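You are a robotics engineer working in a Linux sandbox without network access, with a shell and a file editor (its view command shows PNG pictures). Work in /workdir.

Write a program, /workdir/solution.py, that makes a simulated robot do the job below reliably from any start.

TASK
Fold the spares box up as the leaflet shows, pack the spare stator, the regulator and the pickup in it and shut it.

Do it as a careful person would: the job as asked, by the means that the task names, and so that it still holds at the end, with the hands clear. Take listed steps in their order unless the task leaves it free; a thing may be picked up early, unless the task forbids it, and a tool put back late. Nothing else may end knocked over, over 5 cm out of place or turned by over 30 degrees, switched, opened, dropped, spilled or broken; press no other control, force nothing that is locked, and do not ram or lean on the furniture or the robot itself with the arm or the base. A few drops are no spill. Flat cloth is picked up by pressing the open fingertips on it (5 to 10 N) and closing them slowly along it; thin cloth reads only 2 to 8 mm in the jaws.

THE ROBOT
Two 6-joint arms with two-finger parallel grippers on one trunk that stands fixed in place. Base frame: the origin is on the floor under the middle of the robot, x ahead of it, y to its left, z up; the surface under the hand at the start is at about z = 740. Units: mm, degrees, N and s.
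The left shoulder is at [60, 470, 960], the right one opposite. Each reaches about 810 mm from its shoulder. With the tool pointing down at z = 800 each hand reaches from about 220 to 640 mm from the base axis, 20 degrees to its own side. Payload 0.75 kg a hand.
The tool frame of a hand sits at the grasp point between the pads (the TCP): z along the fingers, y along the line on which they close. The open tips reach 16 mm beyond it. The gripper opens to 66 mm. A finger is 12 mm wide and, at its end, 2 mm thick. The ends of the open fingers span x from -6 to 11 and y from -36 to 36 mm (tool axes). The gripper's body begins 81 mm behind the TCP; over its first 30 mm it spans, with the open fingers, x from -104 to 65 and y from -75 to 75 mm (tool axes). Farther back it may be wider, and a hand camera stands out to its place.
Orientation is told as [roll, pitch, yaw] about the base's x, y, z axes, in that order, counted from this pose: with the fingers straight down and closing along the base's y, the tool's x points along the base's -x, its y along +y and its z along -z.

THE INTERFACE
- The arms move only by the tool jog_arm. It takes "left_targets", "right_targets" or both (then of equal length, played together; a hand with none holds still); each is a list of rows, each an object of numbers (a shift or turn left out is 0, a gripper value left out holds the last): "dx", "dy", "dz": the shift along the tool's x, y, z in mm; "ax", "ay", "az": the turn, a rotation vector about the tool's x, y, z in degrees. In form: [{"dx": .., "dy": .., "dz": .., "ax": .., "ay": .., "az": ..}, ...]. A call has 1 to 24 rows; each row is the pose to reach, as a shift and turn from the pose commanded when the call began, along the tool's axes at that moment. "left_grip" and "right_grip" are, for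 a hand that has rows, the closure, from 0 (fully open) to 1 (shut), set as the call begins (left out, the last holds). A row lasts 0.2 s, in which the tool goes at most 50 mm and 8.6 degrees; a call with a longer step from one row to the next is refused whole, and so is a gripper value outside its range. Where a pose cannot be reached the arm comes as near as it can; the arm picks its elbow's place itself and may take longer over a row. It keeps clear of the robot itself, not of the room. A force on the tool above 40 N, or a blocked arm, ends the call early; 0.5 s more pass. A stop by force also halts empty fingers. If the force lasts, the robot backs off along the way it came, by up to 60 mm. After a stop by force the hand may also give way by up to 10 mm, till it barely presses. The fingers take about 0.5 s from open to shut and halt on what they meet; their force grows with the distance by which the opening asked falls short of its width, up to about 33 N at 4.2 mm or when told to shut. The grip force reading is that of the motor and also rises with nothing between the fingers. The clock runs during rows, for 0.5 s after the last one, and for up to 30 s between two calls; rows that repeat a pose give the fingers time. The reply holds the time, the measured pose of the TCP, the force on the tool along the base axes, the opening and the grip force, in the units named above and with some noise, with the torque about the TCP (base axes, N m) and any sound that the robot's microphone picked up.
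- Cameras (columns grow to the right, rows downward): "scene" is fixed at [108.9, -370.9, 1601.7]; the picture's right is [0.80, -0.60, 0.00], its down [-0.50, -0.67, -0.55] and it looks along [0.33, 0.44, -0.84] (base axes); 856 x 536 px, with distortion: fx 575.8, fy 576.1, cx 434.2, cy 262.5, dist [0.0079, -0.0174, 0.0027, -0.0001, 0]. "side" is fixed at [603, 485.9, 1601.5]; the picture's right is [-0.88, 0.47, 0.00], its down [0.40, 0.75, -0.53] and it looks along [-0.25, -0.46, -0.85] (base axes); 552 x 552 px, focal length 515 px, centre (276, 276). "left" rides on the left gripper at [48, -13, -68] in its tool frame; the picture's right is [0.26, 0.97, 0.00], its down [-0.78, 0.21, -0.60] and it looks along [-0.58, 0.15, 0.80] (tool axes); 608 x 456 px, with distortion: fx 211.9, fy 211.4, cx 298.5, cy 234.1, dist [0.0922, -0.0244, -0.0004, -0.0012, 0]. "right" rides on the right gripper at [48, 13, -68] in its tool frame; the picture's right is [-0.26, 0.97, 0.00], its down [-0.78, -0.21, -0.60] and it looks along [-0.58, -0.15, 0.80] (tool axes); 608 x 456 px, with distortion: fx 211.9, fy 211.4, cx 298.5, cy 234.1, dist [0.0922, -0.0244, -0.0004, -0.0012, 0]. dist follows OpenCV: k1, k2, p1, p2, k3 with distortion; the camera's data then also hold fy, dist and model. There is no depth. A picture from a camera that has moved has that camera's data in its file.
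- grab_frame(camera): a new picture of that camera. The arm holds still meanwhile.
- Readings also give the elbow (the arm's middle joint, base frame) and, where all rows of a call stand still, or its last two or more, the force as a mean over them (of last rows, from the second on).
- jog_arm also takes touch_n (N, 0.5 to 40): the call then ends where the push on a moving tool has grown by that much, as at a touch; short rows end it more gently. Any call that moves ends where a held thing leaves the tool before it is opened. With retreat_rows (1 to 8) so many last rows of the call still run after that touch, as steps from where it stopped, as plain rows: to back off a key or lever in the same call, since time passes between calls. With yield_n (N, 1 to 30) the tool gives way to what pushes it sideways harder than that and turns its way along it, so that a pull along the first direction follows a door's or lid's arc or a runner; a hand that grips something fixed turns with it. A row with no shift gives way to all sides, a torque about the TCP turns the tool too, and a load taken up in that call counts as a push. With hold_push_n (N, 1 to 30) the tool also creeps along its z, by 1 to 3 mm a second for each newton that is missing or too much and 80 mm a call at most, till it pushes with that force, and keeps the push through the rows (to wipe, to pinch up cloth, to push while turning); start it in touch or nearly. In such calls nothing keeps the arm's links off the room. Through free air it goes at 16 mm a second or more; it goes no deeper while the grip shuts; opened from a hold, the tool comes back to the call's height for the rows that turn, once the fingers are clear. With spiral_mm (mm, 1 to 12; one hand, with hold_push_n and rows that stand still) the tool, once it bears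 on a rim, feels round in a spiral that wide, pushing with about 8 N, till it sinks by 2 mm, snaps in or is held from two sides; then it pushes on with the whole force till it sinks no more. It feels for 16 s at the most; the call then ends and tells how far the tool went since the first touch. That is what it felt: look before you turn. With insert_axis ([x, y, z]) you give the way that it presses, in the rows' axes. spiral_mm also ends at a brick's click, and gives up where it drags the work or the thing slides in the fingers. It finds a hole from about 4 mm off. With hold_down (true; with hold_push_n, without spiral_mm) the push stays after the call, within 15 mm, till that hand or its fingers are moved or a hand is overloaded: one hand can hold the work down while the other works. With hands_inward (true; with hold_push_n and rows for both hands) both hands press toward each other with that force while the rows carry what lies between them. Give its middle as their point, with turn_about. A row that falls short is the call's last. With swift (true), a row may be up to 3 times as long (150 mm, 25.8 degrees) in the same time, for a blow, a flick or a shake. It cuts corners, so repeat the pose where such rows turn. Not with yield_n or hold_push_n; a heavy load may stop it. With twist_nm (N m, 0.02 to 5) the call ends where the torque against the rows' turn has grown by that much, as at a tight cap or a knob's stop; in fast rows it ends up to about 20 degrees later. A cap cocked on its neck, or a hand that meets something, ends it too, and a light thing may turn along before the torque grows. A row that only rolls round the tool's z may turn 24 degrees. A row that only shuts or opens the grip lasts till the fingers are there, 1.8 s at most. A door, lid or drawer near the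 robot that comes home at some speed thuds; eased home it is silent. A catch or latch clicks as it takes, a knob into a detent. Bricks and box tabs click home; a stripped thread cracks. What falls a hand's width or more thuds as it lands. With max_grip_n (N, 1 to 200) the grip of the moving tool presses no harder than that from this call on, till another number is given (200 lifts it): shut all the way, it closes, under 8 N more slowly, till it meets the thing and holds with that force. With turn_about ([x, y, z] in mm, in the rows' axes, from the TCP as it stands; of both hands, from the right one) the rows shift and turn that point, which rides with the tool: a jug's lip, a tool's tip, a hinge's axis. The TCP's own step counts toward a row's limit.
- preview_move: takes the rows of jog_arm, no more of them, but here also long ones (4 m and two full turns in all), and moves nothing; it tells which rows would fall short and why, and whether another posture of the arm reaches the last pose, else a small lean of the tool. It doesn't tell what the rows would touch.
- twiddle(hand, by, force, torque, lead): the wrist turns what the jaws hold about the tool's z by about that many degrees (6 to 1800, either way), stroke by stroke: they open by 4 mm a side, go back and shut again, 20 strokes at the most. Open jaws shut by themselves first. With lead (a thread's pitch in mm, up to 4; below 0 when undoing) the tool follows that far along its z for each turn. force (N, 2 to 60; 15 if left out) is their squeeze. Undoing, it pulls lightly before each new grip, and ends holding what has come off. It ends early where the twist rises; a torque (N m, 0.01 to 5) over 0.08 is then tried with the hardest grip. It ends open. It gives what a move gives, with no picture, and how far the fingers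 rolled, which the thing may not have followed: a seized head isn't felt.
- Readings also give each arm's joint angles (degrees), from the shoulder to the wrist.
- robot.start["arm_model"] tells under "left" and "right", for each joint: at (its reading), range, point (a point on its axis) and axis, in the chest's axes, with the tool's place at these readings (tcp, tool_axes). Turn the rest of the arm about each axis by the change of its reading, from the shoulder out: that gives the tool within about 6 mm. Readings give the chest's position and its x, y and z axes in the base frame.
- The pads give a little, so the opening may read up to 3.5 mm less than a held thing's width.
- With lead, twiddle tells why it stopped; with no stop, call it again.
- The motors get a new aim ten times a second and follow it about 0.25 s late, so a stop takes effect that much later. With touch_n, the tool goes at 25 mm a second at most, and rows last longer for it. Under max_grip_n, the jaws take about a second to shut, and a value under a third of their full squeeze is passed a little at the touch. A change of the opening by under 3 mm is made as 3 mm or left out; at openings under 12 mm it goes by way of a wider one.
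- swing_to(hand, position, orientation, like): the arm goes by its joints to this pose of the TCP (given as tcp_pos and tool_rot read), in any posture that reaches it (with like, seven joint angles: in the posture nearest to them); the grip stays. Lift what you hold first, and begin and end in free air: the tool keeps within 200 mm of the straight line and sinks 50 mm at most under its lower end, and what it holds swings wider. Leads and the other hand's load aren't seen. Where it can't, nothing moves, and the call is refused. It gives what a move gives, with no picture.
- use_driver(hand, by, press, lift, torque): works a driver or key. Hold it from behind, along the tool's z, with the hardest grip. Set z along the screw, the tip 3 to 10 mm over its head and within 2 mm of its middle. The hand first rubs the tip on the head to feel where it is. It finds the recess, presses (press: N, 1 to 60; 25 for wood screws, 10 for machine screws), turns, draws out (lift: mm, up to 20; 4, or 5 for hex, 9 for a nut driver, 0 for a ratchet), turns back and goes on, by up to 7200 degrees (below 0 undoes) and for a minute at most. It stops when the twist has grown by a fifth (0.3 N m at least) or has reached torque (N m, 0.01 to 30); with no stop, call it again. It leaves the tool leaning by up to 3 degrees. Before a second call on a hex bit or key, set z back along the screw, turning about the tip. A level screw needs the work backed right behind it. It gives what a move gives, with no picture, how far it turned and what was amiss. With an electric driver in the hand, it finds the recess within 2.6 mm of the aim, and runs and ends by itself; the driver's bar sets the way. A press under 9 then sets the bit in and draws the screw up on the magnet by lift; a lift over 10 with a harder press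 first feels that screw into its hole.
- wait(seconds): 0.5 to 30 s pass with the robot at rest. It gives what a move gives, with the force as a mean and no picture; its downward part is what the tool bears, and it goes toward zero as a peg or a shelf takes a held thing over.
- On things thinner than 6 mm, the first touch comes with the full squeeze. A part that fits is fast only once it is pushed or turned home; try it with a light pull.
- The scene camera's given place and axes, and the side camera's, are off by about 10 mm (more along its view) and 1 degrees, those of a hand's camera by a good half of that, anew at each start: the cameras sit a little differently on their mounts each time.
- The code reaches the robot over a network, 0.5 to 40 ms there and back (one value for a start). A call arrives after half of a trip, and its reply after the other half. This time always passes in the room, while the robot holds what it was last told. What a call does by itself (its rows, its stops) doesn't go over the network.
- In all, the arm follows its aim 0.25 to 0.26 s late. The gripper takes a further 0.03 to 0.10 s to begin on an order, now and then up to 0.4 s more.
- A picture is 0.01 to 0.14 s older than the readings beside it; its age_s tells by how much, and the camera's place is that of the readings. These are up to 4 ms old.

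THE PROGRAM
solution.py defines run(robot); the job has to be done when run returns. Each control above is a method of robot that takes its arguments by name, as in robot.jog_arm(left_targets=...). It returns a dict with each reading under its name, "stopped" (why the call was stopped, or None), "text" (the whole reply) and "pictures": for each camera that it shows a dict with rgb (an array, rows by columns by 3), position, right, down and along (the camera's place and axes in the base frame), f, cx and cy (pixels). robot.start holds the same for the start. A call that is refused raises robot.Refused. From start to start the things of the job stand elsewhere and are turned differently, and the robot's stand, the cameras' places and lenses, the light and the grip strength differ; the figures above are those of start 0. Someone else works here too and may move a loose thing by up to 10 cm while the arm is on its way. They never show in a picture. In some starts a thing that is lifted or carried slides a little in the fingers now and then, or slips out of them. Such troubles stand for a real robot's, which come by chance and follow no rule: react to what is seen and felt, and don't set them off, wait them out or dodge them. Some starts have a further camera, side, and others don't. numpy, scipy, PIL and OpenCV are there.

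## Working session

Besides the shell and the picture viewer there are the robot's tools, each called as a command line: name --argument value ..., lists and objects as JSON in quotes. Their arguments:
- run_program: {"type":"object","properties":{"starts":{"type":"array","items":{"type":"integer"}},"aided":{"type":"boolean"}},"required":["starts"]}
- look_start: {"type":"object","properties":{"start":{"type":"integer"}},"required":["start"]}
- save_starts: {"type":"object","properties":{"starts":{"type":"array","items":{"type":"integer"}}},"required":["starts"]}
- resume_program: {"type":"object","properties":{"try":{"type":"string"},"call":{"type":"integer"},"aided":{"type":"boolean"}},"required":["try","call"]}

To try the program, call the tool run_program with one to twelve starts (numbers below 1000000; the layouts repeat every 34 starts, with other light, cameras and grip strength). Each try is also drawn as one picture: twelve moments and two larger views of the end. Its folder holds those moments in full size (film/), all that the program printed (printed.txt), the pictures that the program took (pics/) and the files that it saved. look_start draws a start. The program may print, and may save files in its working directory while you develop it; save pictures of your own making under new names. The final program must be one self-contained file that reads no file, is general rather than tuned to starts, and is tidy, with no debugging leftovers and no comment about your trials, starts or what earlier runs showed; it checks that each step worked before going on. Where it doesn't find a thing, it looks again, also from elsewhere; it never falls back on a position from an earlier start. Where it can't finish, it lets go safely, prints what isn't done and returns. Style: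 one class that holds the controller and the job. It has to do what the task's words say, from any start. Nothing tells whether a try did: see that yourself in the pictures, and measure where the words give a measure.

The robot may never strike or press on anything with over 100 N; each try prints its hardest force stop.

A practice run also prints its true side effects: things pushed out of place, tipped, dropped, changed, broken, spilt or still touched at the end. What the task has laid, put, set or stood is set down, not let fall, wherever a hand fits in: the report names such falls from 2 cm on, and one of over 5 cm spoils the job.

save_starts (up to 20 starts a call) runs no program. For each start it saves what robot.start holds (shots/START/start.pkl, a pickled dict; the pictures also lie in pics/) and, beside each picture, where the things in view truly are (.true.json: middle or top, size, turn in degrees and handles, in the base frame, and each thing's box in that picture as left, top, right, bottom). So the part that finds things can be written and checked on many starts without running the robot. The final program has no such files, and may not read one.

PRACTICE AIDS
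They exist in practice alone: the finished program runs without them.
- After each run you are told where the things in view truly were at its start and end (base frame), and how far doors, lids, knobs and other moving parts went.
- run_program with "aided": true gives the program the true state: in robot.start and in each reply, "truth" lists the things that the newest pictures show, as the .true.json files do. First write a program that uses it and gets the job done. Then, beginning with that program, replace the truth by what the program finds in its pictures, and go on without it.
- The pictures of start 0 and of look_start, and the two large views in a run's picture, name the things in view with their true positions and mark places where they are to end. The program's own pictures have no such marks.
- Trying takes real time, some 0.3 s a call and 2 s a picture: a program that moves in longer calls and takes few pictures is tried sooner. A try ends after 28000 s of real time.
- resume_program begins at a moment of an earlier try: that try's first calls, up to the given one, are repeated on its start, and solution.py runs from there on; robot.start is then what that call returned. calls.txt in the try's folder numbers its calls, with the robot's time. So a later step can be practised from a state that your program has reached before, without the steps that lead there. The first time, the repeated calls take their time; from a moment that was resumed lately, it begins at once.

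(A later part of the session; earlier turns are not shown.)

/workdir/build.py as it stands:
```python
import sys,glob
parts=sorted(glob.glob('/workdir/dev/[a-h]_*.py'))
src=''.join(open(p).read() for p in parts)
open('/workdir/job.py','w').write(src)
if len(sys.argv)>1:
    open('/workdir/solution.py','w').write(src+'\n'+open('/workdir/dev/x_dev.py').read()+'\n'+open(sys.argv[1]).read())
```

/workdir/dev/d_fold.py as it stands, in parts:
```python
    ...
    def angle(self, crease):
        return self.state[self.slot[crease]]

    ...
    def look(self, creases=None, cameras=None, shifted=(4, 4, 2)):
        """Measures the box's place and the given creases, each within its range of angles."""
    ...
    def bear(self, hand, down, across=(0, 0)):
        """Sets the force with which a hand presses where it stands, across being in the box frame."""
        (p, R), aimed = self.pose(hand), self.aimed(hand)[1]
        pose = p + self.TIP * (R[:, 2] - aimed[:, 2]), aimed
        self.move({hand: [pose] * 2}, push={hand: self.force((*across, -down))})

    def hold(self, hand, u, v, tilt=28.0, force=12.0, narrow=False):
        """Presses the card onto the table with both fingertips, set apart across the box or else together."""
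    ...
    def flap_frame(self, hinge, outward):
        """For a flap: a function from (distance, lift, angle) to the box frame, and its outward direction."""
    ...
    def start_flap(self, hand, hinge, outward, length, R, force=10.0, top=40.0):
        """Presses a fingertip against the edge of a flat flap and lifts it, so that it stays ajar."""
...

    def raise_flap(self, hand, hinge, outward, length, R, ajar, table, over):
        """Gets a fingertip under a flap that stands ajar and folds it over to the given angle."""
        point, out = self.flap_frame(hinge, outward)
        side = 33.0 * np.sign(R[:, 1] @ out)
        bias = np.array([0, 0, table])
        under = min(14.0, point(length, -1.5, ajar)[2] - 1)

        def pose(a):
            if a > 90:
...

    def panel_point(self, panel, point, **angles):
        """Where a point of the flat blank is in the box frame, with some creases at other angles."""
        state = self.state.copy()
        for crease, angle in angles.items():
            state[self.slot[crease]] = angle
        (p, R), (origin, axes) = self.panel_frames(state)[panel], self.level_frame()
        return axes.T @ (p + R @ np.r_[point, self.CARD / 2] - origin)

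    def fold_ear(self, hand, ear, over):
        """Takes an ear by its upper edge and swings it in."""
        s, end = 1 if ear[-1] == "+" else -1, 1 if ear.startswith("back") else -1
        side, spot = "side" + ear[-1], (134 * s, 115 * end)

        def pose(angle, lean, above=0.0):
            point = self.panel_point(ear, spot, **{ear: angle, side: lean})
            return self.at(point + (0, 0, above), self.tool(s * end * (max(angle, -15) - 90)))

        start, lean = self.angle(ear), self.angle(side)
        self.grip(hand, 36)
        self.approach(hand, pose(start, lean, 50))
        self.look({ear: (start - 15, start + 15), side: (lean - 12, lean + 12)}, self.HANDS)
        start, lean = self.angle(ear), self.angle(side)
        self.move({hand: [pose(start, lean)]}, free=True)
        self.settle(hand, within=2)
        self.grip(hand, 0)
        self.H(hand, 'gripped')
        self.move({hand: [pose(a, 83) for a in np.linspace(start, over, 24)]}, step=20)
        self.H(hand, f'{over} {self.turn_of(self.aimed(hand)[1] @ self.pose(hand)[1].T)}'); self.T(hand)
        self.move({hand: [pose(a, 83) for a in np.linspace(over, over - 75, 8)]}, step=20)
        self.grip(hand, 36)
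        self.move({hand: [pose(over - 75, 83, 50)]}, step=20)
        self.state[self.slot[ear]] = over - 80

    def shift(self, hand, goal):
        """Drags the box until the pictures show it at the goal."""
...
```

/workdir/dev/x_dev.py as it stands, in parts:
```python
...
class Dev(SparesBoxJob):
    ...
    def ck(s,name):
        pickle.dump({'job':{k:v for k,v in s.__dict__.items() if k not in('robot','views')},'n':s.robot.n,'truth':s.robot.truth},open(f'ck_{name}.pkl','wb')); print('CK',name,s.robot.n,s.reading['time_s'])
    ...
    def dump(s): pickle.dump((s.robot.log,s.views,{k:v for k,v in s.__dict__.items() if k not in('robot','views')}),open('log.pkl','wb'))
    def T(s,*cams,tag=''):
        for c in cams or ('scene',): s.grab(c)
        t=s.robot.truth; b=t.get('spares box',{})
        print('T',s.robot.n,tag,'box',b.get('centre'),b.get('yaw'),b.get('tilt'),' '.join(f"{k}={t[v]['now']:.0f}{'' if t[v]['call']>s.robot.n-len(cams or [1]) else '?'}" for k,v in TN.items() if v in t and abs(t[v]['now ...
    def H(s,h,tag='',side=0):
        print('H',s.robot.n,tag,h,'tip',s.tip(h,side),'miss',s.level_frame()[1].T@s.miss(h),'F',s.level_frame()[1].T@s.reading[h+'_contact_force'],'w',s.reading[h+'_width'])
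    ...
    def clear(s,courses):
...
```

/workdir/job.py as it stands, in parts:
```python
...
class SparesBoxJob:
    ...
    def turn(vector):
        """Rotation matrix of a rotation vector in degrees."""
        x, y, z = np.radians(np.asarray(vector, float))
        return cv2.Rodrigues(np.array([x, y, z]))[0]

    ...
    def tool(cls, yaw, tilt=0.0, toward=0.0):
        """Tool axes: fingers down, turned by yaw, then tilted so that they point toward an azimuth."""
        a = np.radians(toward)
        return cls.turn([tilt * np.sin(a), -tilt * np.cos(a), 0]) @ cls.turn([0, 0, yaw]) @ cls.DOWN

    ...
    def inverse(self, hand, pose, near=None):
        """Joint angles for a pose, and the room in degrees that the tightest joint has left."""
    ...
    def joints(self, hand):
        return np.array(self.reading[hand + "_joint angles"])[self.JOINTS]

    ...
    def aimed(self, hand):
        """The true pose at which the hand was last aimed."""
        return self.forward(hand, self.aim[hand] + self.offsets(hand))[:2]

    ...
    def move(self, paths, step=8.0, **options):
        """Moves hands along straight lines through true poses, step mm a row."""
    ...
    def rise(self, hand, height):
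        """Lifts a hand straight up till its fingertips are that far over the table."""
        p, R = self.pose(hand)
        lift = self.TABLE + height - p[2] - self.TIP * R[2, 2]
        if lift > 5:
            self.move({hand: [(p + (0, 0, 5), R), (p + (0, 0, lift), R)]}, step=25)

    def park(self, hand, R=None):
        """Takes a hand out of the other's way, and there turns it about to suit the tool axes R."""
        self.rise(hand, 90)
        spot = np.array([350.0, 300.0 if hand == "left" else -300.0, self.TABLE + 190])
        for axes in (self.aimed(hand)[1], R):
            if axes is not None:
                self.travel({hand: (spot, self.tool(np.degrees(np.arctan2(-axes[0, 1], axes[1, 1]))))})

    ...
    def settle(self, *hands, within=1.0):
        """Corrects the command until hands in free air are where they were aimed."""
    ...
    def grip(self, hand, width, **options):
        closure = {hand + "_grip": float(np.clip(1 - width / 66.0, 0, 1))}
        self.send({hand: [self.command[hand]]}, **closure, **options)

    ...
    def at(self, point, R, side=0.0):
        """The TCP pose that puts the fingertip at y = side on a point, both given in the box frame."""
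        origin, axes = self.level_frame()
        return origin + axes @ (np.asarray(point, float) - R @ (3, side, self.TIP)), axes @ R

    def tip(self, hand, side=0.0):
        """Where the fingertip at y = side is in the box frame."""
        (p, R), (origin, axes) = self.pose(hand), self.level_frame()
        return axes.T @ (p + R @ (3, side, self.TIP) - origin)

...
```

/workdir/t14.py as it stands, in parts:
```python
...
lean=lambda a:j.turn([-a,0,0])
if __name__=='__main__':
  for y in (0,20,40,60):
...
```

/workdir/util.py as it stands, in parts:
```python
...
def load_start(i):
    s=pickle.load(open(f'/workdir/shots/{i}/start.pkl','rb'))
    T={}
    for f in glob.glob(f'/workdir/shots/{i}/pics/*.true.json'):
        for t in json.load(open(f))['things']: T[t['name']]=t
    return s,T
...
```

View /workdir/m.png

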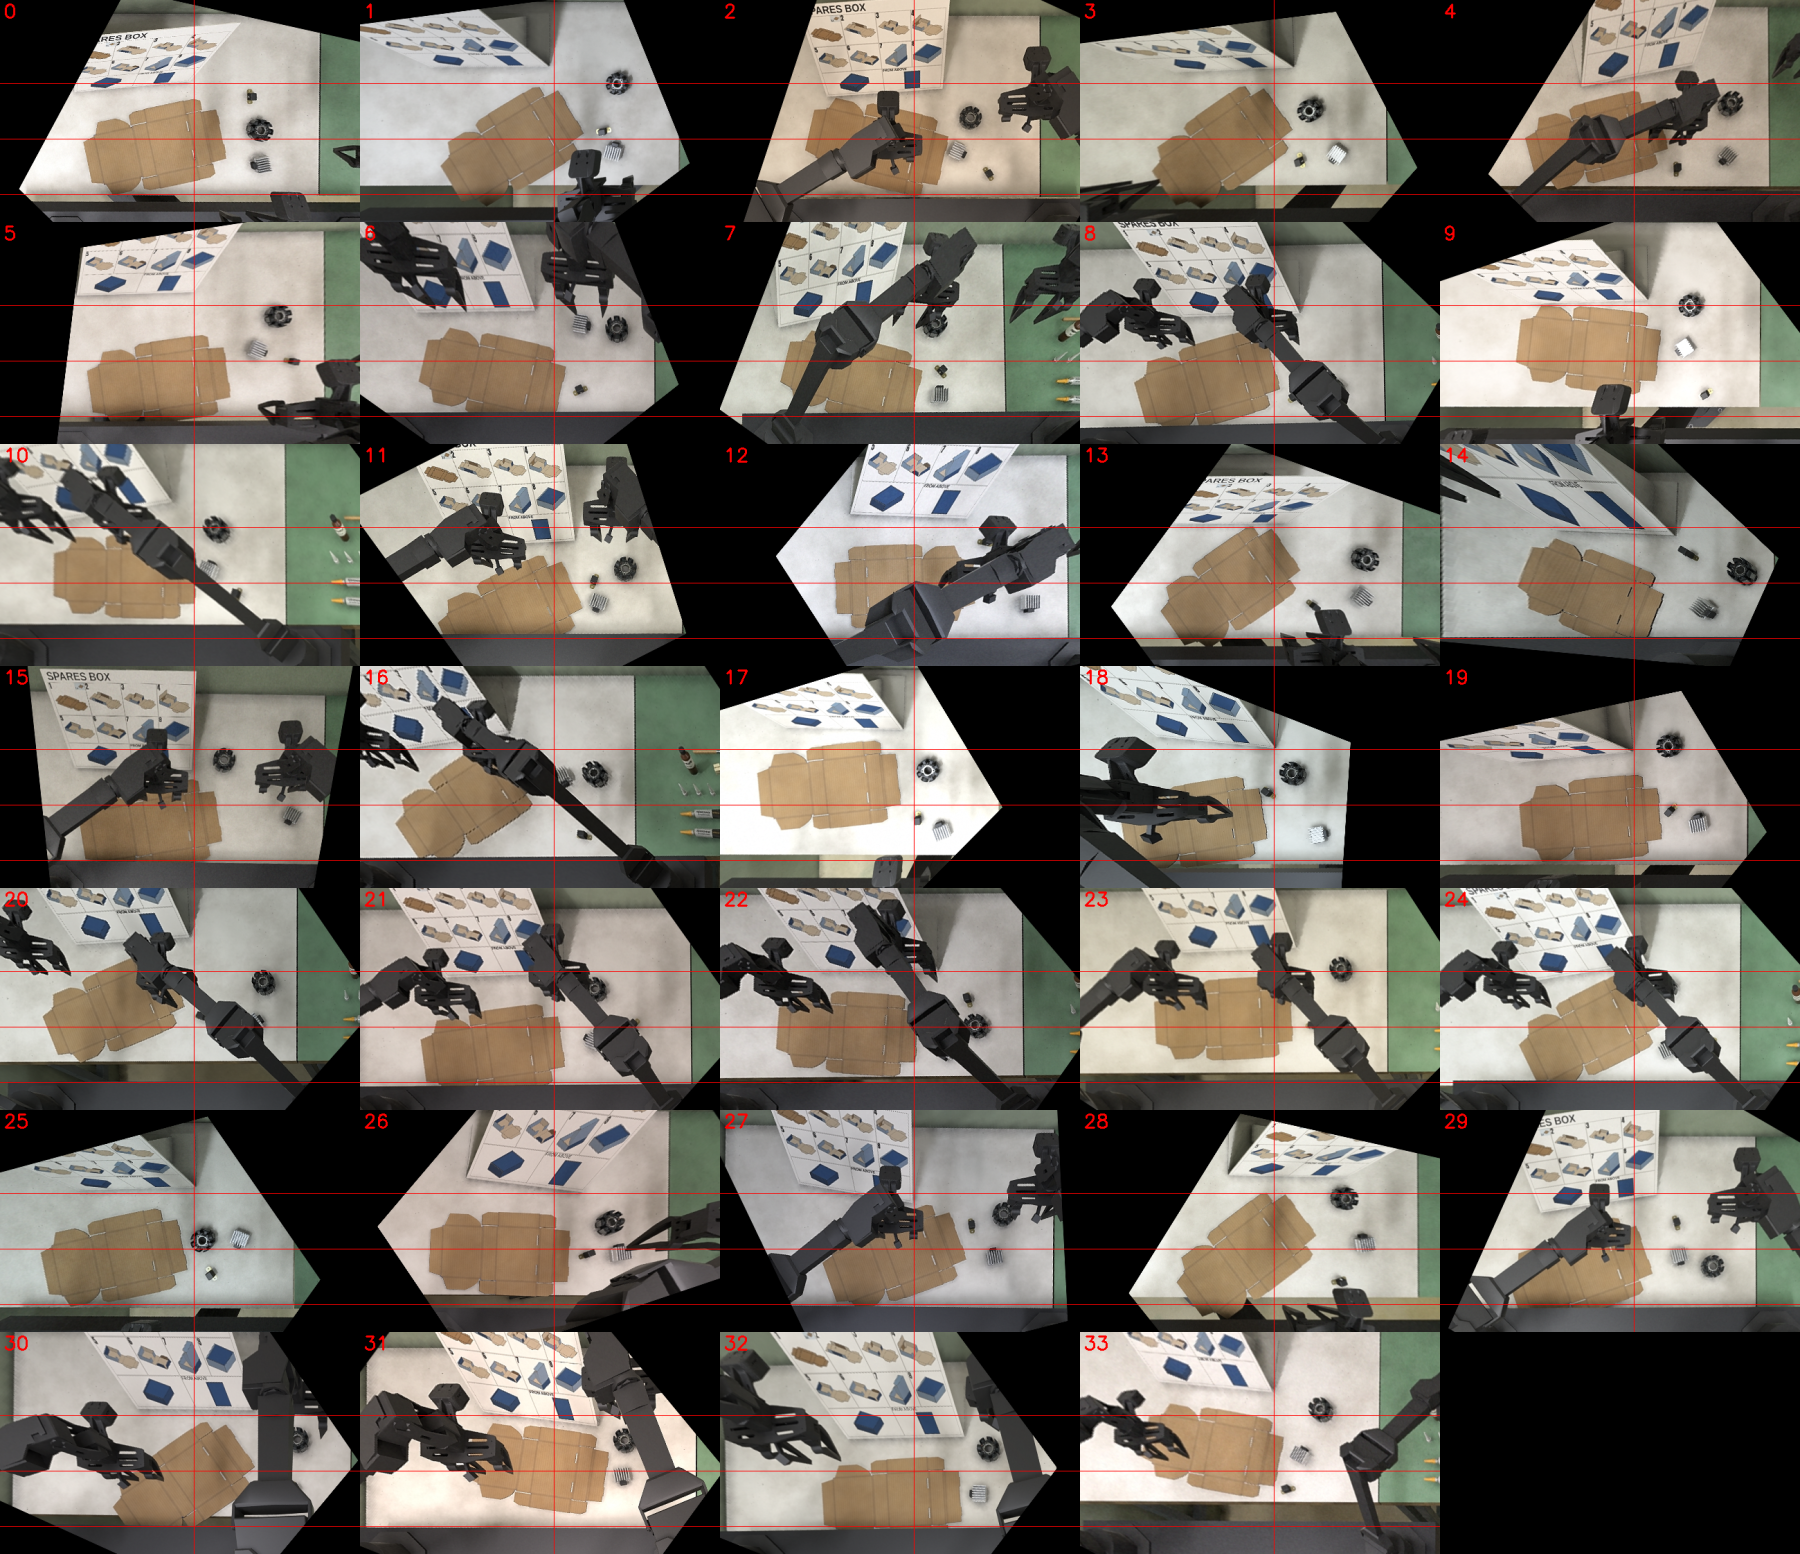

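```bash
cd /workdir && python3 - <<'E'
p='dev/d_fold.py'; s=open(p).read()
a=s.index("    def raise_flap("); b=s.index("    def panel_point(")
s=s[:a]+'''    def raise_flap(self, hand, hinge, outward, length, R, ajar, table, over, lean=0.0):
        """Gets a fingertip under a flap that stands ajar and folds it over to the given angle."""
        point, out = self.flap_frame(hinge, outward)
        sign = np.sign(R[:, 1] @ out)
        bias = np.array([0, 0, table])
        under = min(14.0, point(length, -1.5, ajar)[2] - 1)

        def pose(a, half=15.0):
            axes = self.turn(np.cross((0, 0, 1), out) * np.interp(a, (50, 125), (0, lean))) @ R
            if a > 90:
                spot = point(length - np.interp(a, (100, 135), (16, 11)), -2, a)
            else:
                spot = point(length, -1.5, a) + np.interp(a, (45, 80), (under, 16)) * R[:, 2] / -R[2, 2]
            return self.at(spot + bias, axes, sign * half)

        def push(a, force=4.5):
            if a < 80:
                return self.force(-np.interp(a, (45, 75), (6, force)) * out + (0, 0, np.interp(a, (20, 70), (3, 0))))
            across = min(force, 2 + 0.6 * force) * np.sin(np.radians(a))
            return self.force(-across * out + (0, 0, force * np.cos(np.radians(a))))

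        start = pose(ajar, 33)
        self.move({hand: [(start[0] + self.force(10 * out), start[1])]}, free=True)
        self.settle(hand)
        self.move({hand: [start] * 2}, step=3, push={hand: self.force(-5 * out)})
        angles = np.r_[np.arange(ajar, 75, 5), max(ajar, 78)]
        self.move({hand: [pose(a, 33) for a in angles]}, step=50, push={hand: np.array([push(a) for a in angles])})
        self.H(hand, '78', 33 * sign); self.T(hand)
        angles = np.r_[np.arange(108, over, 7), over]
        self.move({hand: [pose(a) for a in angles]}, step=50, push={hand: np.array([push(a) for a in angles])},
                  **{hand + "_grip": 1 - 30 / 66})
        for force in range(8, 30, 3):
            arm = self.tip(hand, sign * 15) - bias - point(0, 0, 0)
            reached = np.degrees(np.arctan2(arm[2], arm @ out)) + 3
            self.H(hand, f'{force} {reached:.0f} r={np.hypot(arm[2], arm @ out):.0f}', sign * 15); self.T(hand)
            if reached > over - 1:
                break
            self.move({hand: [pose(over)] * 2}, push={hand: push(over, force)})
        back = over - 72
        self.move({hand: [pose(a) for a in np.linspace(over, back, 9)]}, step=12)
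        p, axes = self.aimed(hand)
        self.move({hand: [(p + self.force(7 * out + (0, 0, 10)), axes), (p + self.force(7 * out + (0, 0, 35)), axes)]})

'''+s[b:]
s+='''        self.grip(hand, 0)
        for _ in range(6):
            for tilt in (13, -4):
                self.move({hand: [pose(-70, 18, tilt, 0)] * 2}, step=4)
'''
open(p,'w').write(s)
E
cat > dev/e13.py <<'E'
def run(robot):
    j=Dev(robot,'/workdir/runs/033_start5/ck_front.pkl')
    try:
        for k,a in (('front',90),('top',80),('inner',100),('side+',90),('side-',90),('front ear+',90),('front ear-',90)): j.state[j.slot[k]]=a
        j.hold('left',0,150,0); j.shift('left',(340,-78,0)); j.ck('moved')
        j.hold('right',0,172); j.bear('right',22,(0,4))
        R=j.tool(0,7,-90); name='flap'
        z=j.start_flap('left',(0,271.1),90,42.2,R,10,45)
        j.bear('right',18,(0,2)); j.look({name:(0,40)}); j.ck('flapajar')
        j.raise_flap('left',(0,271.1),90,42.2,R,j.angle(name),z,162,25)
        j.rise('left',90); j.look({name:(50,110)}); j.ck('flap')
    finally: j.dump()
E
python3 build.py dev/e13.py
```

```text
(no output)
```

resume_program --try "033_start5" --call 404 --aided true

```text
start 5: the program ran to its end; ended at 602 s after 70 calls; force stops 0; side effects: kit box lid is still touched; picture: runs/034_start5/film.png
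truly, at the start (base frame, mm): spares box middle [319.0, 71.0, 741.0], turned 8.0 degrees; spare stator middle [540.0, -284.0, 753.0], turned 108.0 degrees; spares box inside top [318.0, 73.0, 743.0], turned 8.0 degrees; regulator middle [420.0, -217.0, 751.0], turned -24.0 degrees; pickup middle [379.0, -342.0, 750.0], turned 74.0 degrees; spares box inner wall middle [340.0, -87.0, 741.0], turned to -0.0 degrees (shut 90.0, open 0.0); spares box front wall middle [332.0, -31.0, 741.0], turned to -0.0 degrees (shut 90.0, open 0.0); spares box wall top middle [336.0, -59.0, 741.0], turned to -0.0 degrees (shut 90.0, open 0.0); spares box left front ear middle [211.0, -47.0, 741.0], turned to -0.0 degrees (shut 90.0, open 0.0); spares box left side middle [198.0, 55.0, 741.0], turned to -0.0 degrees (shut 90.0, open 0.0); spares box back wall middle [305.0, 172.0, 741.0], turned to -0.0 degrees (shut 90.0, open 0.0); spares box right front ear middle [453.0, -15.0, 741.0], turned to -0.0 degrees (shut 90.0, open 0.0); spares box right side middle [440.0, 87.0, 741.0], turned to 0.0 degrees (shut 90.0, open 0.0); spares box left back ear middle [184.0, 156.0, 741.0], turned to 0.0 degrees (shut 90.0, open 0.0); spares box right back ear middle [426.0, 188.0, 741.0], turned to 0.0 degrees (shut 90.0, open 0.0); spares box lid middle [292.0, 268.0, 741.0], turned to 0.0 degrees (shut 90.0, open 0.0)
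truly, at the end (base frame, mm): spares box middle [325.0, -124.0, 742.0], turned 2.0 degrees; spare stator middle [540.0, -284.0, 753.0], turned 108.0 degrees; spares box inside top [325.0, -122.0, 743.0], turned 2.0 degrees; regulator middle [423.0, -234.0, 751.0], turned -11.0 degrees; pickup middle [379.0, -342.0, 750.0], turned 74.0 degrees; spares box lid middle [320.0, 75.0, 741.0], turned to 0.0 degrees (shut 90.0, open 0.0); spares box lid flap middle [317.0, 166.0, 749.0], turned to 19.8 degrees (shut 90.0, open 0.0); spares box back wall middle [322.0, -22.0, 741.0], turned to -0.0 degrees (shut 90.0, open 0.0); spares box right lid wing middle [431.0, 81.0, 742.0], turned to 0.4 degrees (shut 90.0, open 0.0); spares box left lid wing middle [208.0, 75.0, 742.0], turned to 1.0 degrees (shut 90.0, open 0.0); spares box right back ear middle [391.0, -48.0, 767.0], turned to 88.4 degrees (shut 90.0, open 0.0); spares box left back ear middle [255.0, -52.0, 768.0], turned to 88.7 degrees (shut 90.0, open 0.0); spares box right side middle [422.0, -121.0, 767.0], turned to 89.8 degrees (shut 90.0, open 0.0); spares box left side middle [228.0, -127.0, 767.0], turned to 88.8 degrees (shut 90.0, open 0.0); spares box inner wall middle [328.0, -194.0, 769.0], turned to 99.3 degrees (shut 90.0, open 0.0); spares box wall top middle [328.0, -198.0, 793.0], turned to 79.8 degrees (shut 90.0, open 0.0)
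truly, parts that move: spares box inner wall turns from 90 (shut) to 0 (open) degrees: -0 at the start, -0 to 110 on the way, 99.3 at the end; spares box front wall turns from 90 (shut) to 0 (open) degrees: -0 at the start, -0 to 90.5 on the way, 89.5 at the end; spares box wall top turns from 90 (shut) to 0 (open) degrees: -0 at the start, -0 to 97.5 on the way, 79.8 at the end; spares box left front ear turns from 90 (shut) to 0 (open) degrees: -0 at the start, -0 to 89.6 on the way, 89.6 at the end; spares box left side turns from 90 (shut) to 0 (open) degrees: -0 at the start, -0 to 90.2 on the way, 88.8 at the end; spares box back wall turns from 90 (shut) to 0 (open) degrees: -0 at the start, -0.1 to 0.1 on the way, -0 at the end; spares box right front ear turns from 90 (shut) to 0 (open) degrees: -0 at the start, -0 to 89.6 on the way, 89.6 at the end; spares box right side turns from 90 (shut) to 0 (open) degrees: 0 at the start, 0 to 90.1 on the way, 89.8 at the end
dragged [335.2 -83.3  -0.6]
L 422 605 0.71 [336.8 -78.9   1.3] [335.0, -77.0] 2.0 
CK moved 423 542.2
   ! 438 ['left'] {'hands': 9}
L 441 113 0.93 [336.7 -77.5   1.5] [335.0, -76.0] 2.0 
   ! 442 ['left'] {'hands': 10}
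H 446 edge left tip [ -4.9 310.7   0.5] miss [ 3.1  2.4 -0.6] F [-0.9 15.   1.5] w 65.9
   ! 447 ['left'] {'hands': -4}
H 447 top left tip [ -4.5 302.4  25.4] miss [2.8 0.5 3.4] F [ 1.3 14.1 -4.6] w 65.9
T 448  box [333.0, -80.0, 742.0] 2.0 0 side-=89 side+=90 front ear-=90? front ear+=90? back ear-=89 back ear+=89 front=90? top=80 inner=99 wing-=1 flap=36
   ! 449 ['left'] {'hands': -3}
L 454 563 0.74 [335.7 -81.3   1.3] [333.0, -80.0] 2.0 flap=13/12.7
CK flapajar 454 580.7
   ! 462 ['left'] {'hands': -9}
H 462 78 left tip [ -8.2 282.5  17.3] miss [ 7.7 -2.9 10.5] F [  3.6  -0.4 -16.5] w 65.9
T 463  box [331.0, -103.0, 741.0] 2.0 0 side-=89 side+=90 front ear-=90? front ear+=90? back ear-=89 back ear+=89 front=90 top=80 inner=99 lid=2 wing-=1 flap=27
   ! 464 ['left'] {'hands': -2}
H 464 8 156 r=22 left tip [ -3.2 251.7  11.8] miss [ 3.  -6.5  7.6] F [-3.   5.9  1.3] w 30.7
T 465  box [325.0, -124.0, 742.0] 2.0 0 side-=89 side+=90 front ear-=90? front ear+=90? back ear-=89 back ear+=88 front=90? top=80 inner=99 wing-=1 flap=36
   ! 466 ['left'] {'hands': 5}
H 466 11 177 r=21 left tip [ -3.4 250.4   4.1] miss [ 3.4 -8.   9.5] F [-2.   5.6  0.8] w 30.6
T 467  box [325.0, -124.0, 742.0] 2.0 0 side-=89 side+=90 front ear-=90? front ear+=90? back ear-=89 back ear+=88 front=90? top=80 inner=99 wing-=1 flap=31
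   ! 468 ['left'] {'hands': 4}
   ! 469 ['left'] {'hands': 5}
L 474 124 0.17 [327.5 -96.1   1.2] [325.0, -124.0] 2.0 flap=102/19.8
CK flap 474 601.5
```

```bash
cd /workdir && cat > t16.py <<'E'
import numpy as np,util,pickle,sys
exec(open('job.py').read()); exec(open('dev/x_dev.py').read())
class R: Refused=Exception
r=R(); r.start=util.load_start(5)[0]; j=Dev(r)
def box(x,y,yaw=0,**k):
    j.state[j.slot['box'][[0,1,5]]]=(x,y,yaw)
def fold(*names,a=90):
    for n in names: j.state[j.slot[n]]=a
def put(h,pose,w):
    q,m=j.inverse(h,pose); a=np.array(j.reading[h+'_joint angles'],float); a[j.JOINTS]=q; j.reading[h+'_joint angles']=a; j.reading[h+'_width']=w; return q,m
def clr(h,pose,w):
    q,m=put(h,pose,w); c=j.clear({h:[q]}); c['m']=round(m); return c
def mins(cs):
    o={}
    for c in cs:
        for k,v in c.items(): o[k]=min(o.get(k,999),v)
    return o
def flap_poses(hinge,outward,length,R,lean,over=162):
    point,out=j.flap_frame(hinge,outward); sign=np.sign(R[:,1]@out); P=[(j.at(point(length+7,-1.5,0),R,33*sign),66),(j.at(point(length,-1.5,45),R,33*sign),66)]
    for a in (20,50,78,108,135,over):
        axes=j.turn(np.cross((0,0,1),out)*np.interp(a,(50,125),(0,lean)))@R
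        spot=point(length-np.interp(a,(100,135),(16,11)),-2,a) if a>90 else point(length,-1.5,a)+np.interp(a,(45,80),(8,16))*R[:,2]/-R[2,2]
        half=33 if a<90 else 15
        P.append((j.at(spot,axes,sign*half),2*half))
    return P
import re
src=open('dev/x_dev.py').read()
def clear_all(s,courses): return Dev._clear(s,courses)
exec(re.search(r"    def clear.*?v<10\}",src,re.S).group(0).replace("v<10","v<60").replace("\n    ","\n").strip()); Dev.clear=clear
if __name__=='__main__':
    fold('side+','side-','front ear+','front ear-','back ear+','back ear-','front','top','inner')
    box(340,-78)
    for hv in (170,185):
      for yaw,t in ((90,28),(90,40),(-90,28),(0,35),(0,45)):
        put('left',j.at((0,400,200),j.tool(0)),66)
        c=clr('right',j.at((0,hv,3),j.tool(yaw,t,90)),66 if yaw else 0); print(hv,yaw,t,c)
        for t0,lean in ((7,25),(20,15),(20,25)):
            print('    ',t0,lean,mins([clr('left',p,w) for p,w in flap_poses((0,271.1),90,42.2,j.tool(0,t0,-90),lean)]))
E
python3 t16.py
```

```text
170 90 28 {'table': 42, 'card': 15, 'joint': 44, 'm': 15}
     7 25 {'hands': -10, 'm': 43, 'table': 47, 'card': 54}
     20 15 {'hands': 5, 'table': 41, 'm': 42, 'card': 48}
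     20 25 {'hands': 13, 'table': 23, 'm': 40, 'card': 34}
170 90 40 {'table': 20, 'card': 13, 'joint': 53, 'm': 18}
     7 25 {'hands': 22, 'm': 43, 'table': 47, 'card': 54}
     20 15 {'table': 41, 'm': 42, 'hands': 35, 'card': 48}
     20 25 {'table': 23, 'm': 40, 'hands': 43, 'card': 34}
170 -90 28 {'table': 39, 'card': 18, 'joint': 46, 'm': 15}
     7 25 {'hands': 16, 'm': 43, 'table': 47, 'card': 54}
     20 15 {'table': 41, 'm': 42, 'hands': 27, 'card': 48}
     20 25 {'table': 23, 'm': 40, 'hands': 30, 'card': 34}
170 0 35 {'table': 23, 'card': 14, 'joint': 50, 'm': 17}
     7 25 {'hands': 19, 'm': 43, 'table': 47, 'card': 54}
     20 15 {'table': 41, 'm': 42, 'hands': 31, 'card': 48}
     20 25 {'table': 23, 'm': 40, 'hands': 36, 'card': 34}
170 0 45 {'table': 3, 'card': 6, 'joint': 53, 'm': 18}
     7 25 {'m': 43, 'hands': 39, 'table': 47, 'card': 54}
     20 15 {'table': 41, 'm': 42, 'hands': 42, 'card': 48}
     20 25 {'table': 23, 'm': 40, 'hands': 48, 'card': 34}
185 90 28 {'table': 42, 'card': 15, 'joint': 36, 'm': 12}
     7 25 {'hands': -15, 'm': 43, 'table': 47, 'card': 54}
     20 15 {'hands': -8, 'table': 41, 'm': 42, 'card': 48}
     20 25 {'hands': -1, 'table': 23, 'm': 40, 'card': 34}
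185 90 40 {'table': 21, 'card': 13, 'joint': 46, 'm': 15}
     7 25 {'hands': 7, 'm': 43, 'table': 47, 'card': 54}
     20 15 {'table': 41, 'm': 42, 'hands': 20, 'card': 48}
     20 25 {'table': 23, 'm': 40, 'hands': 28, 'card': 34}
185 -90 28 {'table': 39, 'card': 19, 'joint': 38, 'm': 13}
     7 25 {'hands': 2, 'm': 43, 'table': 47, 'card': 54}
     20 15 {'hands': 13, 'table': 41, 'm': 42, 'card': 48}
     20 25 {'hands': 16, 'table': 23, 'm': 40, 'card': 34}
185 0 35 {'table': 23, 'card': -1, 'joint': 43, 'm': 14}
     7 25 {'hands': 5, 'm': 43, 'table': 47, 'card': 54}
     20 15 {'hands': 16, 'table': 41, 'm': 42, 'card': 48}
     20 25 {'hands': 23, 'table': 23, 'm': 40, 'card': 34}
185 0 45 {'table': 3, 'card': 3, 'joint': 47, 'm': 16}
     7 25 {'hands': 24, 'm': 43, 'table': 47, 'card': 54}
     20 15 {'table': 41, 'm': 42, 'hands': 28, 'card': 48}
     20 25 {'table': 23, 'm': 40, 'hands': 34, 'card': 34}
```

```bash
cd /workdir && cat > t17.py <<'E'
from t16 import *
fold('side+','side-','front ear+','front ear-','back ear+','back ear-','front','top','inner','flap')
for s,x in ((1,340),(-1,385),(-1,440),(1,380)):
    box(x,-78,3)
    for hu,hv,t in ((0,180,36),(0,190,36),(25,190,28)):
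        put('left',j.at((0,400,200),j.tool(0)),66)
        c=clr('right',j.at((-s*hu,hv,3),j.tool(90,t,90)),66); print(s,x,hu,hv,t,c)
        for pv,ln in ((205,18),(205,25)):
            R=j.turn([-ln,0,0])@j.tool(90,7,90+90*s)
            print('    ',pv,ln,mins([clr('left',p,w) for p,w in flap_poses((91.8*s,pv),90-90*s,43.2,R,0)]))
print('sides')
j.state[j.slot['creases']]=0
for s,x in ((1,335),(-1,395)):
    box(x,35,0)
    for hu,hv,t in ((30,5,28),(15,10,36),(0,10,36)):
        put('left',j.at((0,400,200),j.tool(0)),66)
        c=clr('right',j.at((-s*hu,hv,3),j.tool(90,t,90)),66); print(s,x,hu,hv,t,c)
        for pv,ln in ((25,18),(25,25)):
            R=j.turn([-ln,0,0])@j.tool(90,7,90+90*s)
            print('    ',pv,ln,mins([clr('left',p,w) for p,w in flap_poses((96.5*s,pv),90-90*s,51.2,R,0)]))
E
python3 t17.py
```

```text
1 340 0 180 36 {'table': 28, 'card': 13, 'joint': 48, 'm': 16}
     205 18 {'hands': -1, 'table': 57, 'card': 35, 'm': 27}
     205 25 {'hands': 7, 'table': 43, 'card': 26, 'm': 27}
1 340 0 190 36 {'table': 28, 'card': 13, 'joint': 43, 'm': 14}
     205 18 {'hands': -2, 'table': 57, 'card': 35, 'm': 27}
     205 25 {'hands': 5, 'table': 43, 'card': 26, 'm': 27}
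1 340 25 190 28 {'plat': 52, 'table': 42, 'card': 14, 'joint': 43, 'm': 14}
     205 18 {'hands': 0, 'table': 57, 'card': 35, 'm': 27}
     205 25 {'hands': 0, 'table': 43, 'card': 26, 'm': 27}
-1 385 0 180 36 {'table': 28, 'card': 13, 'joint': 33, 'm': 11}
     205 18 {'hands': -1, 'plat': -6, 'table': 57, 'card': 35, 'm': 35}
     205 25 {'hands': 7, 'plat': -7, 'table': 43, 'card': 26, 'm': 44}
-1 385 0 190 36 {'table': 28, 'card': 13, 'joint': 27, 'm': 9}
     205 18 {'hands': -2, 'plat': -6, 'table': 57, 'card': 35, 'm': 35}
     205 25 {'hands': 6, 'plat': -7, 'table': 43, 'card': 26, 'm': 44}
-1 385 25 190 28 {'table': 42, 'card': 14, 'joint': -2, 'm': -1}
     205 18 {'hands': 0, 'plat': -6, 'table': 57, 'card': 35, 'm': 35}
     205 25 {'hands': 0, 'plat': -7, 'table': 43, 'card': 26, 'm': 44}
-1 440 0 180 36 {'table': 28, 'card': 13, 'joint': 5, 'm': 2}
     205 18 {'hands': -1, 'plat': 49, 'table': 57, 'card': 35, 'm': 39}
     205 25 {'hands': 7, 'plat': 48, 'table': 43, 'card': 26, 'm': 39}
-1 440 0 190 36 {'table': 28, 'card': 13, 'joint': -4, 'm': -1}
     205 18 {'hands': -2, 'plat': 49, 'table': 57, 'card': 35, 'm': 39}
     205 25 {'hands': 6, 'plat': 48, 'table': 43, 'card': 26, 'm': 39}
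-1 440 25 190 28 {'table': 42, 'card': 12, 'joint': -32, 'm': -16}
     205 18 {'hands': 6, 'plat': 49, 'table': 57, 'card': 35, 'm': 39}
     205 25 {'hands': 7, 'plat': 48, 'table': 43, 'card': 26, 'm': 39}
1 380 0 180 36 {'table': 28, 'card': 13, 'joint': 35, 'm': 12}
     205 18 {'hands': -1, 'table': 57, 'card': 35, 'm': 21}
     205 25 {'hands': 7, 'table': 43, 'card': 26, 'm': 22}
1 380 0 190 36 {'table': 28, 'card': 13, 'joint': 29, 'm': 10}
     205 18 {'hands': -2, 'table': 57, 'card': 35, 'm': 21}
     205 25 {'hands': 5, 'table': 43, 'card': 26, 'm': 22}
1 380 25 190 28 {'table': 42, 'card': 14, 'joint': 30, 'm': 10}
     205 18 {'hands': 0, 'table': 57, 'card': 35, 'm': 21}
     205 25 {'hands': 0, 'table': 43, 'card': 26, 'm': 22}
sides
1 335 30 5 28 {'plat': 51, 'table': 42, 'card': 49, 'm': 25}
     25 18 {'hands': 2, 'table': 57, 'joint': 48, 'm': 16}
     25 25 {'hands': 5, 'table': 43, 'card': 50, 'joint': 53, 'm': 18}
1 335 15 10 36 {'table': 28, 'card': 35, 'm': 25}
     25 18 {'hands': 3, 'table': 57, 'joint': 48, 'm': 16}
     25 25 {'hands': 2, 'table': 43, 'card': 50, 'joint': 53, 'm': 18}
1 335 0 10 36 {'table': 28, 'card': 35, 'm': 24}
     25 18 {'hands': -5, 'table': 57, 'joint': 48, 'm': 16}
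     25 25 {'hands': 2, 'table': 43, 'card': 50, 'joint': 53, 'm': 18}
-1 395 30 5 28 {'table': 42, 'card': 49, 'joint': 39, 'm': 13}
     25 18 {'hands': 2, 'plat': 5, 'table': 57, 'm': 30}
     25 25 {'hands': 6, 'plat': 5, 'table': 43, 'card': 50, 'm': 36}
-1 395 15 10 36 {'table': 28, 'card': 35, 'joint': 49, 'm': 16}
     25 18 {'hands': 3, 'plat': 5, 'table': 57, 'm': 30}
     25 25 {'hands': 2, 'plat': 5, 'table': 43, 'card': 50, 'm': 36}
-1 395 0 10 36 {'table': 28, 'card': 35, 'joint': 54, 'm': 18}
     25 18 {'hands': -5, 'plat': 5, 'table': 57, 'm': 30}
     25 25 {'hands': 2, 'plat': 5, 'table': 43, 'card': 50, 'm': 36}
```

```bash
cd /workdir && sed -i 's/half=33 if a<90 else 15/half=33 if a<90 else 12/' t16.py && cat > t17.py <<'E'
from t16 import *
fold('side+','side-','front ear+','front ear-','back ear+','back ear-','front','top','inner','flap')
for s,x in ((1,340),(-1,392)):
    box(x,-78,3)
    for hu,hv,t,w in ((0,178,36,66),(0,178,36,40),(0,190,36,0)):
        put('left',j.at((0,400,200),j.tool(0)),66)
        c=clr('right',j.at((-s*hu,hv,3),j.tool(90,t,90)),w); print(s,x,hu,hv,t,w,c)
        for pv,ln in ((193,22),(203,22),(212,22)):
            R=j.turn([-ln,0,0])@j.tool(90,7,90+90*s)
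            print('    ',pv,ln,[clr('left',p,w).get('hands') for p,w in flap_poses((91.8*s,pv),90-90*s,43.2,R,0)])
print('sides')
j.state[j.slot['creases']]=0
for s,x in ((1,335),):
    box(x,35,0)
    for hu,hv,t in ((30,5,28),(30,5,34),(20,0,34)):
        put('left',j.at((0,400,200),j.tool(0)),66)
        c=clr('right',j.at((-s*hu,hv,3),j.tool(90,t,90)),66); print(s,x,hu,hv,t,c)
        for pv,ln in ((25,18),(25,22)):
            R=j.turn([-ln,0,0])@j.tool(90,7,90+90*s)
            print('    ',pv,ln,[clr('left',p,w).get('hands') for p,w in flap_poses((96.5*s,pv),90-90*s,51.2,R,0,156)])
E
python3 t17.py
```

```text
1 340 0 178 36 66 {'table': 28, 'card': 13, 'joint': 48, 'm': 16}
     193 22 [13, 10, 9, 6, 5, 7, 6, 0]
     203 22 [22, 20, 16, 15, 14, 17, 9, 8]
     212 22 [29, 28, 24, 23, 19, 26, 15, 10]
1 340 0 178 36 40 {'table': 28, 'card': 13, 'joint': 48, 'm': 16}
     193 22 [16, 11, 13, 6, 5, 9, 7, 0]
     203 22 [25, 20, 21, 16, 14, 18, 9, 8]
     212 22 [34, 29, 29, 24, 19, 26, 15, 10]
1 340 0 190 36 0 {'table': 28, 'card': 13, 'joint': 43, 'm': 14}
     193 22 [21, 15, 13, 9, -3, 12, 7, -1]
     203 22 [25, 22, 20, 15, 4, 22, 8, 1]
     212 22 [31, 27, 26, 20, 12, 22, 8, 5]
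-1 392 0 178 36 66 {'table': 28, 'card': 13, 'joint': 31, 'm': 10}
     193 22 [13, 10, 9, 6, 5, 7, 6, 1]
     203 22 [22, 20, 16, 15, 14, 17, 9, 8]
     212 22 [29, 28, 24, 23, 20, 26, 16, 10]
-1 392 0 178 36 40 {'table': 28, 'card': 13, 'joint': 31, 'm': 10}
     193 22 [16, 12, 13, 7, 5, 9, 7, 1]
     203 22 [25, 21, 21, 16, 14, 18, 9, 8]
     212 22 [34, 29, 29, 25, 20, 27, 16, 10]
-1 392 0 190 36 0 {'table': 28, 'card': 13, 'joint': 24, 'm': 8}
     193 22 [22, 15, 14, 9, -3, 12, 8, 0]
     203 22 [26, 23, 20, 16, 5, 22, 8, 1]
     212 22 [31, 27, 27, 20, 12, 23, 8, 5]
sides
1 335 30 5 28 {'plat': 51, 'table': 42, 'card': 49, 'm': 25}
     25 18 [34, 22, 26, 16, 5, 13, 2, 6]
     25 22 [38, 24, 28, 18, 5, 16, 9, 7]
1 335 30 5 34 {'plat': 51, 'table': 31, 'card': 38, 'm': 26}
     25 18 [40, 28, 31, 23, 8, 21, 12, 10]
     25 22 [42, 30, 33, 25, 8, 26, 13, 12]
1 335 20 0 34 {'table': 31, 'card': 38, 'm': 26}
     25 18 [34, 27, 26, 20, 12, 21, 15, 13]
     25 22 [36, 28, 28, 21, 11, 23, 16, 13]
```

```bash
cd /workdir && python3 - <<'E'
p='dev/d_fold.py'; s=open(p).read()
s=s.replace("def pose(a, half=15.0):","def pose(a, half=12.0):").replace("1 - 30 / 66}","1 - 24 / 66}").replace("sign * 15","sign * 12").replace("np.arange(108, over, 7)","np.arange(114, over, 7)")
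open(p,'w').write(s)
E
cat > dev/e13.py <<'E'
def run(robot):
    j=Dev(robot,'/workdir/runs/034_start5/ck_moved.pkl')
    try:
        j.hold('right',0,176,37); j.bear('right',22,(0,4))
        R=j.tool(0,16,-90); name='flap'
        z=j.start_flap('left',(0,271.1),90,42.2,R,10,45)
        j.bear('right',18,(0,2)); j.look({name:(0,40)}); j.ck('flapajar')
        assert j.angle(name)>5
        j.raise_flap('left',(0,271.1),90,42.2,R,j.angle(name),z,162,18)
        j.rise('left',90); j.look({name:(50,110)}); j.ck('flap')
        for s in (1,-1):
            name='wing'+'+-'[s<0]; R=j.turn([-22,0,0])@j.tool(90,7,90+90*s)
            if s<0: j.park('left'); j.shift('right',(395,-78,3))
            j.bear('right',22,(4*s,0))
            z=j.start_flap('left',(91.8*s,205),90-90*s,43.2,R,10,45)
            j.bear('right',18,(2*s,0)); j.look({name:(0,40)})
            assert j.angle(name)>5
            j.raise_flap('left',(91.8*s,205),90-90*s,43.2,R,j.angle(name),z,162)
            j.rise('left',90); j.look({name:(50,110)}); j.ck(name)
    finally: j.dump()
E
python3 build.py dev/e13.py
```

```text
(no output)
```

resume_program --try "034_start5" --call 423 --aided true

```text
start 5: the program crashed; ended at 574 s after 24 calls; force stops 1, the hardest at 40 N; side effects: kit box lid is still touched; kit box flap is still touched; picture: runs/035_start5/film.png
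truly, at the start (base frame, mm): spares box middle [319.0, 71.0, 741.0], turned 8.0 degrees; spare stator middle [540.0, -284.0, 753.0], turned 108.0 degrees; spares box inside top [318.0, 73.0, 743.0], turned 8.0 degrees; regulator middle [420.0, -217.0, 751.0], turned -24.0 degrees; pickup middle [379.0, -342.0, 750.0], turned 74.0 degrees; spares box inner wall middle [340.0, -87.0, 741.0], turned to -0.0 degrees (shut 90.0, open 0.0); spares box front wall middle [332.0, -31.0, 741.0], turned to -0.0 degrees (shut 90.0, open 0.0); spares box wall top middle [336.0, -59.0, 741.0], turned to -0.0 degrees (shut 90.0, open 0.0); spares box left front ear middle [211.0, -47.0, 741.0], turned to -0.0 degrees (shut 90.0, open 0.0); spares box left side middle [198.0, 55.0, 741.0], turned to -0.0 degrees (shut 90.0, open 0.0); spares box back wall middle [305.0, 172.0, 741.0], turned to -0.0 degrees (shut 90.0, open 0.0); spares box right front ear middle [453.0, -15.0, 741.0], turned to -0.0 degrees (shut 90.0, open 0.0); spares box right side middle [440.0, 87.0, 741.0], turned to 0.0 degrees (shut 90.0, open 0.0); spares box left back ear middle [184.0, 156.0, 741.0], turned to 0.0 degrees (shut 90.0, open 0.0); spares box right back ear middle [426.0, 188.0, 741.0], turned to 0.0 degrees (shut 90.0, open 0.0); spares box lid middle [292.0, 268.0, 741.0], turned to 0.0 degrees (shut 90.0, open 0.0)
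truly, at the end (base frame, mm): spares box middle [336.0, -73.0, 742.0], turned 2.0 degrees; spare stator middle [540.0, -284.0, 753.0], turned 108.0 degrees; spares box inside top [336.0, -71.0, 743.0], turned 2.0 degrees; regulator middle [420.0, -217.0, 751.0], turned -24.0 degrees; pickup middle [379.0, -342.0, 750.0], turned 74.0 degrees; spares box lid flap middle [326.0, 219.0, 742.0], turned to 0.4 degrees (shut 90.0, open 0.0); spares box lid middle [329.0, 126.0, 741.0], turned to 0.1 degrees (shut 90.0, open 0.0); spares box back wall middle [333.0, 29.0, 742.0], turned to -0.1 degrees (shut 90.0, open 0.0); spares box left back ear middle [265.0, -2.0, 768.0], turned to 89.2 degrees (shut 90.0, open 0.0); spares box right back ear middle [401.0, 3.0, 767.0], turned to 88.8 degrees (shut 90.0, open 0.0); spares box left lid wing middle [218.0, 125.0, 742.0], turned to 1.0 degrees (shut 90.0, open 0.0); spares box right lid wing middle [440.0, 133.0, 742.0], turned to 0.4 degrees (shut 90.0, open 0.0); spares box left side middle [239.0, -76.0, 767.0], turned to 88.8 degrees (shut 90.0, open 0.0); spares box right side middle [433.0, -70.0, 767.0], turned to 89.9 degrees (shut 90.0, open 0.0); spares box inner wall middle [339.0, -143.0, 769.0], turned to 99.3 degrees (shut 90.0, open 0.0); spares box wall top middle [339.0, -146.0, 793.0], turned to 79.8 degrees (shut 90.0, open 0.0)
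truly, parts that move: spares box inner wall turns from 90 (shut) to 0 (open) degrees: -0 at the start, -0 to 99.3 on the way, 99.3 at the end; spares box front wall turns from 90 (shut) to 0 (open) degrees: -0 at the start, -0 to 89.5 on the way, 89.5 at the end; spares box wall top turns from 90 (shut) to 0 (open) degrees: -0 at the start, -0 to 79.8 on the way, 79.8 at the end; spares box left front ear turns from 90 (shut) to 0 (open) degrees: -0 at the start, -0 to -0 on the way, -0 at the end; spares box left side turns from 90 (shut) to 0 (open) degrees: -0 at the start, -0 to 88.8 on the way, 88.8 at the end; spares box back wall turns from 90 (shut) to 0 (open) degrees: -0 at the start, -0.1 to 0.1 on the way, -0.1 at the end; spares box right front ear turns from 90 (shut) to 0 (open) degrees: -0 at the start, -0 to -0 on the way, -0 at the end; spares box right side turns from 90 (shut) to 0 (open) degrees: 0 at the start, 0 to 89.9 on the way, 89.9 at the end
L 443 121 0.91 [338.2 -74.    1.3] [336.0, -73.0] 2.0 
   # 447 ['stops so far: 1, the hardest at 40 N', 'stopped in row 2 (left hand): the force on the tool passed its limit at 40 N (the readings are from after the stop); the commanded pose is now the measured one']
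Traceback (most recent call last):
  File "solution.py", line 988, in run
    z=j.start_flap('left',(0,271.1),90,42.2,R,10,45)
  File "solution.py", line 758, in start_flap
    self.move({hand: [edge] * 2}, push={hand: self.force(-force * out + (0, 0, -4))})
    ~~~~~~~~~^^^^^^^^^^^^^^^^^^^^^^^^^^^^^^^^^^^^^^^^^^^^^^^^^^^^^^^^^^^^^^^^^^^^^^^^
  File "solution.py", line 251, in move
    self.drive(courses, **options)
    ~~~~~~~~~~^^^^^^^^^^^^^^^^^^^^
  File "solution.py", line 981, in drive
    return super().drive(courses,*a,**k)
           ~~~~~~~~~~~~~^^^^^^^^^^^^^^^^
  File "solution.py", line 214, in drive
    self.send({hand: poses[first:first + 24] for hand, poses in rows.items()}, **options)
    ~~~~~~~~~^^^^^^^^^^^^^^^^^^^^^^^^^^^^^^^^^^^^^^^^^^^^^^^^^^^^^^^^^^^^^^^^^^^^^^^^^^^^
  File "solution.py", line 196, in send
    raise self.Setback(reply["stopped"] or "a pose was out of reach")
<run_path>.SparesBoxJob.Setback: stopped in row 2 (left hand): the force on the tool passed its limit at 40 N (the readings are from after the stop); the commanded pose is now the measured one
```

```bash
cd /workdir && cat > pr.sh <<'E'
#!/bin/bash
d=${1:-$(ls -d runs/*|tail -1)}
sed -E 's/ (side[+-]|front ear[+-]|back ear[+-]|front)=(8[89]|9[01])\??//g; s/ (top=80|inner=99)\??//g' $d/printed.txt | cut -c1-170
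E
chmod +x pr.sh; ./pr.sh
```

```text
L 443 121 0.91 [338.2 -74.    1.3] [336.0, -73.0] 2.0 
   # 447 ['stops so far: 1, the hardest at 40 N', 'stopped in row 2 (left hand): the force on the tool passed its limit at 40 N (the readings are from after the stop); th
Traceback (most recent call last):
  File "solution.py", line 988, in run
    z=j.start_flap('left',(0,271.1),90,42.2,R,10,45)
  File "solution.py", line 758, in start_flap
    self.move({hand: [edge] * 2}, push={hand: self.force(-force * out + (0, 0, -4))})
    ~~~~~~~~~^^^^^^^^^^^^^^^^^^^^^^^^^^^^^^^^^^^^^^^^^^^^^^^^^^^^^^^^^^^^^^^^^^^^^^^^
  File "solution.py", line 251, in move
    self.drive(courses, **options)
    ~~~~~~~~~~^^^^^^^^^^^^^^^^^^^^
  File "solution.py", line 981, in drive
    return super().drive(courses,*a,**k)
           ~~~~~~~~~~~~~^^^^^^^^^^^^^^^^
  File "solution.py", line 214, in drive
    self.send({hand: poses[first:first + 24] for hand, poses in rows.items()}, **options)
    ~~~~~~~~~^^^^^^^^^^^^^^^^^^^^^^^^^^^^^^^^^^^^^^^^^^^^^^^^^^^^^^^^^^^^^^^^^^^^^^^^^^^^
  File "solution.py", line 196, in send
    raise self.Setback(reply["stopped"] or "a pose was out of reach")
<run_path>.SparesBoxJob.Setback: stopped in row 2 (left hand): the force on the tool passed its limit at 40 N (the readings are from after the stop); the commanded pose i
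```

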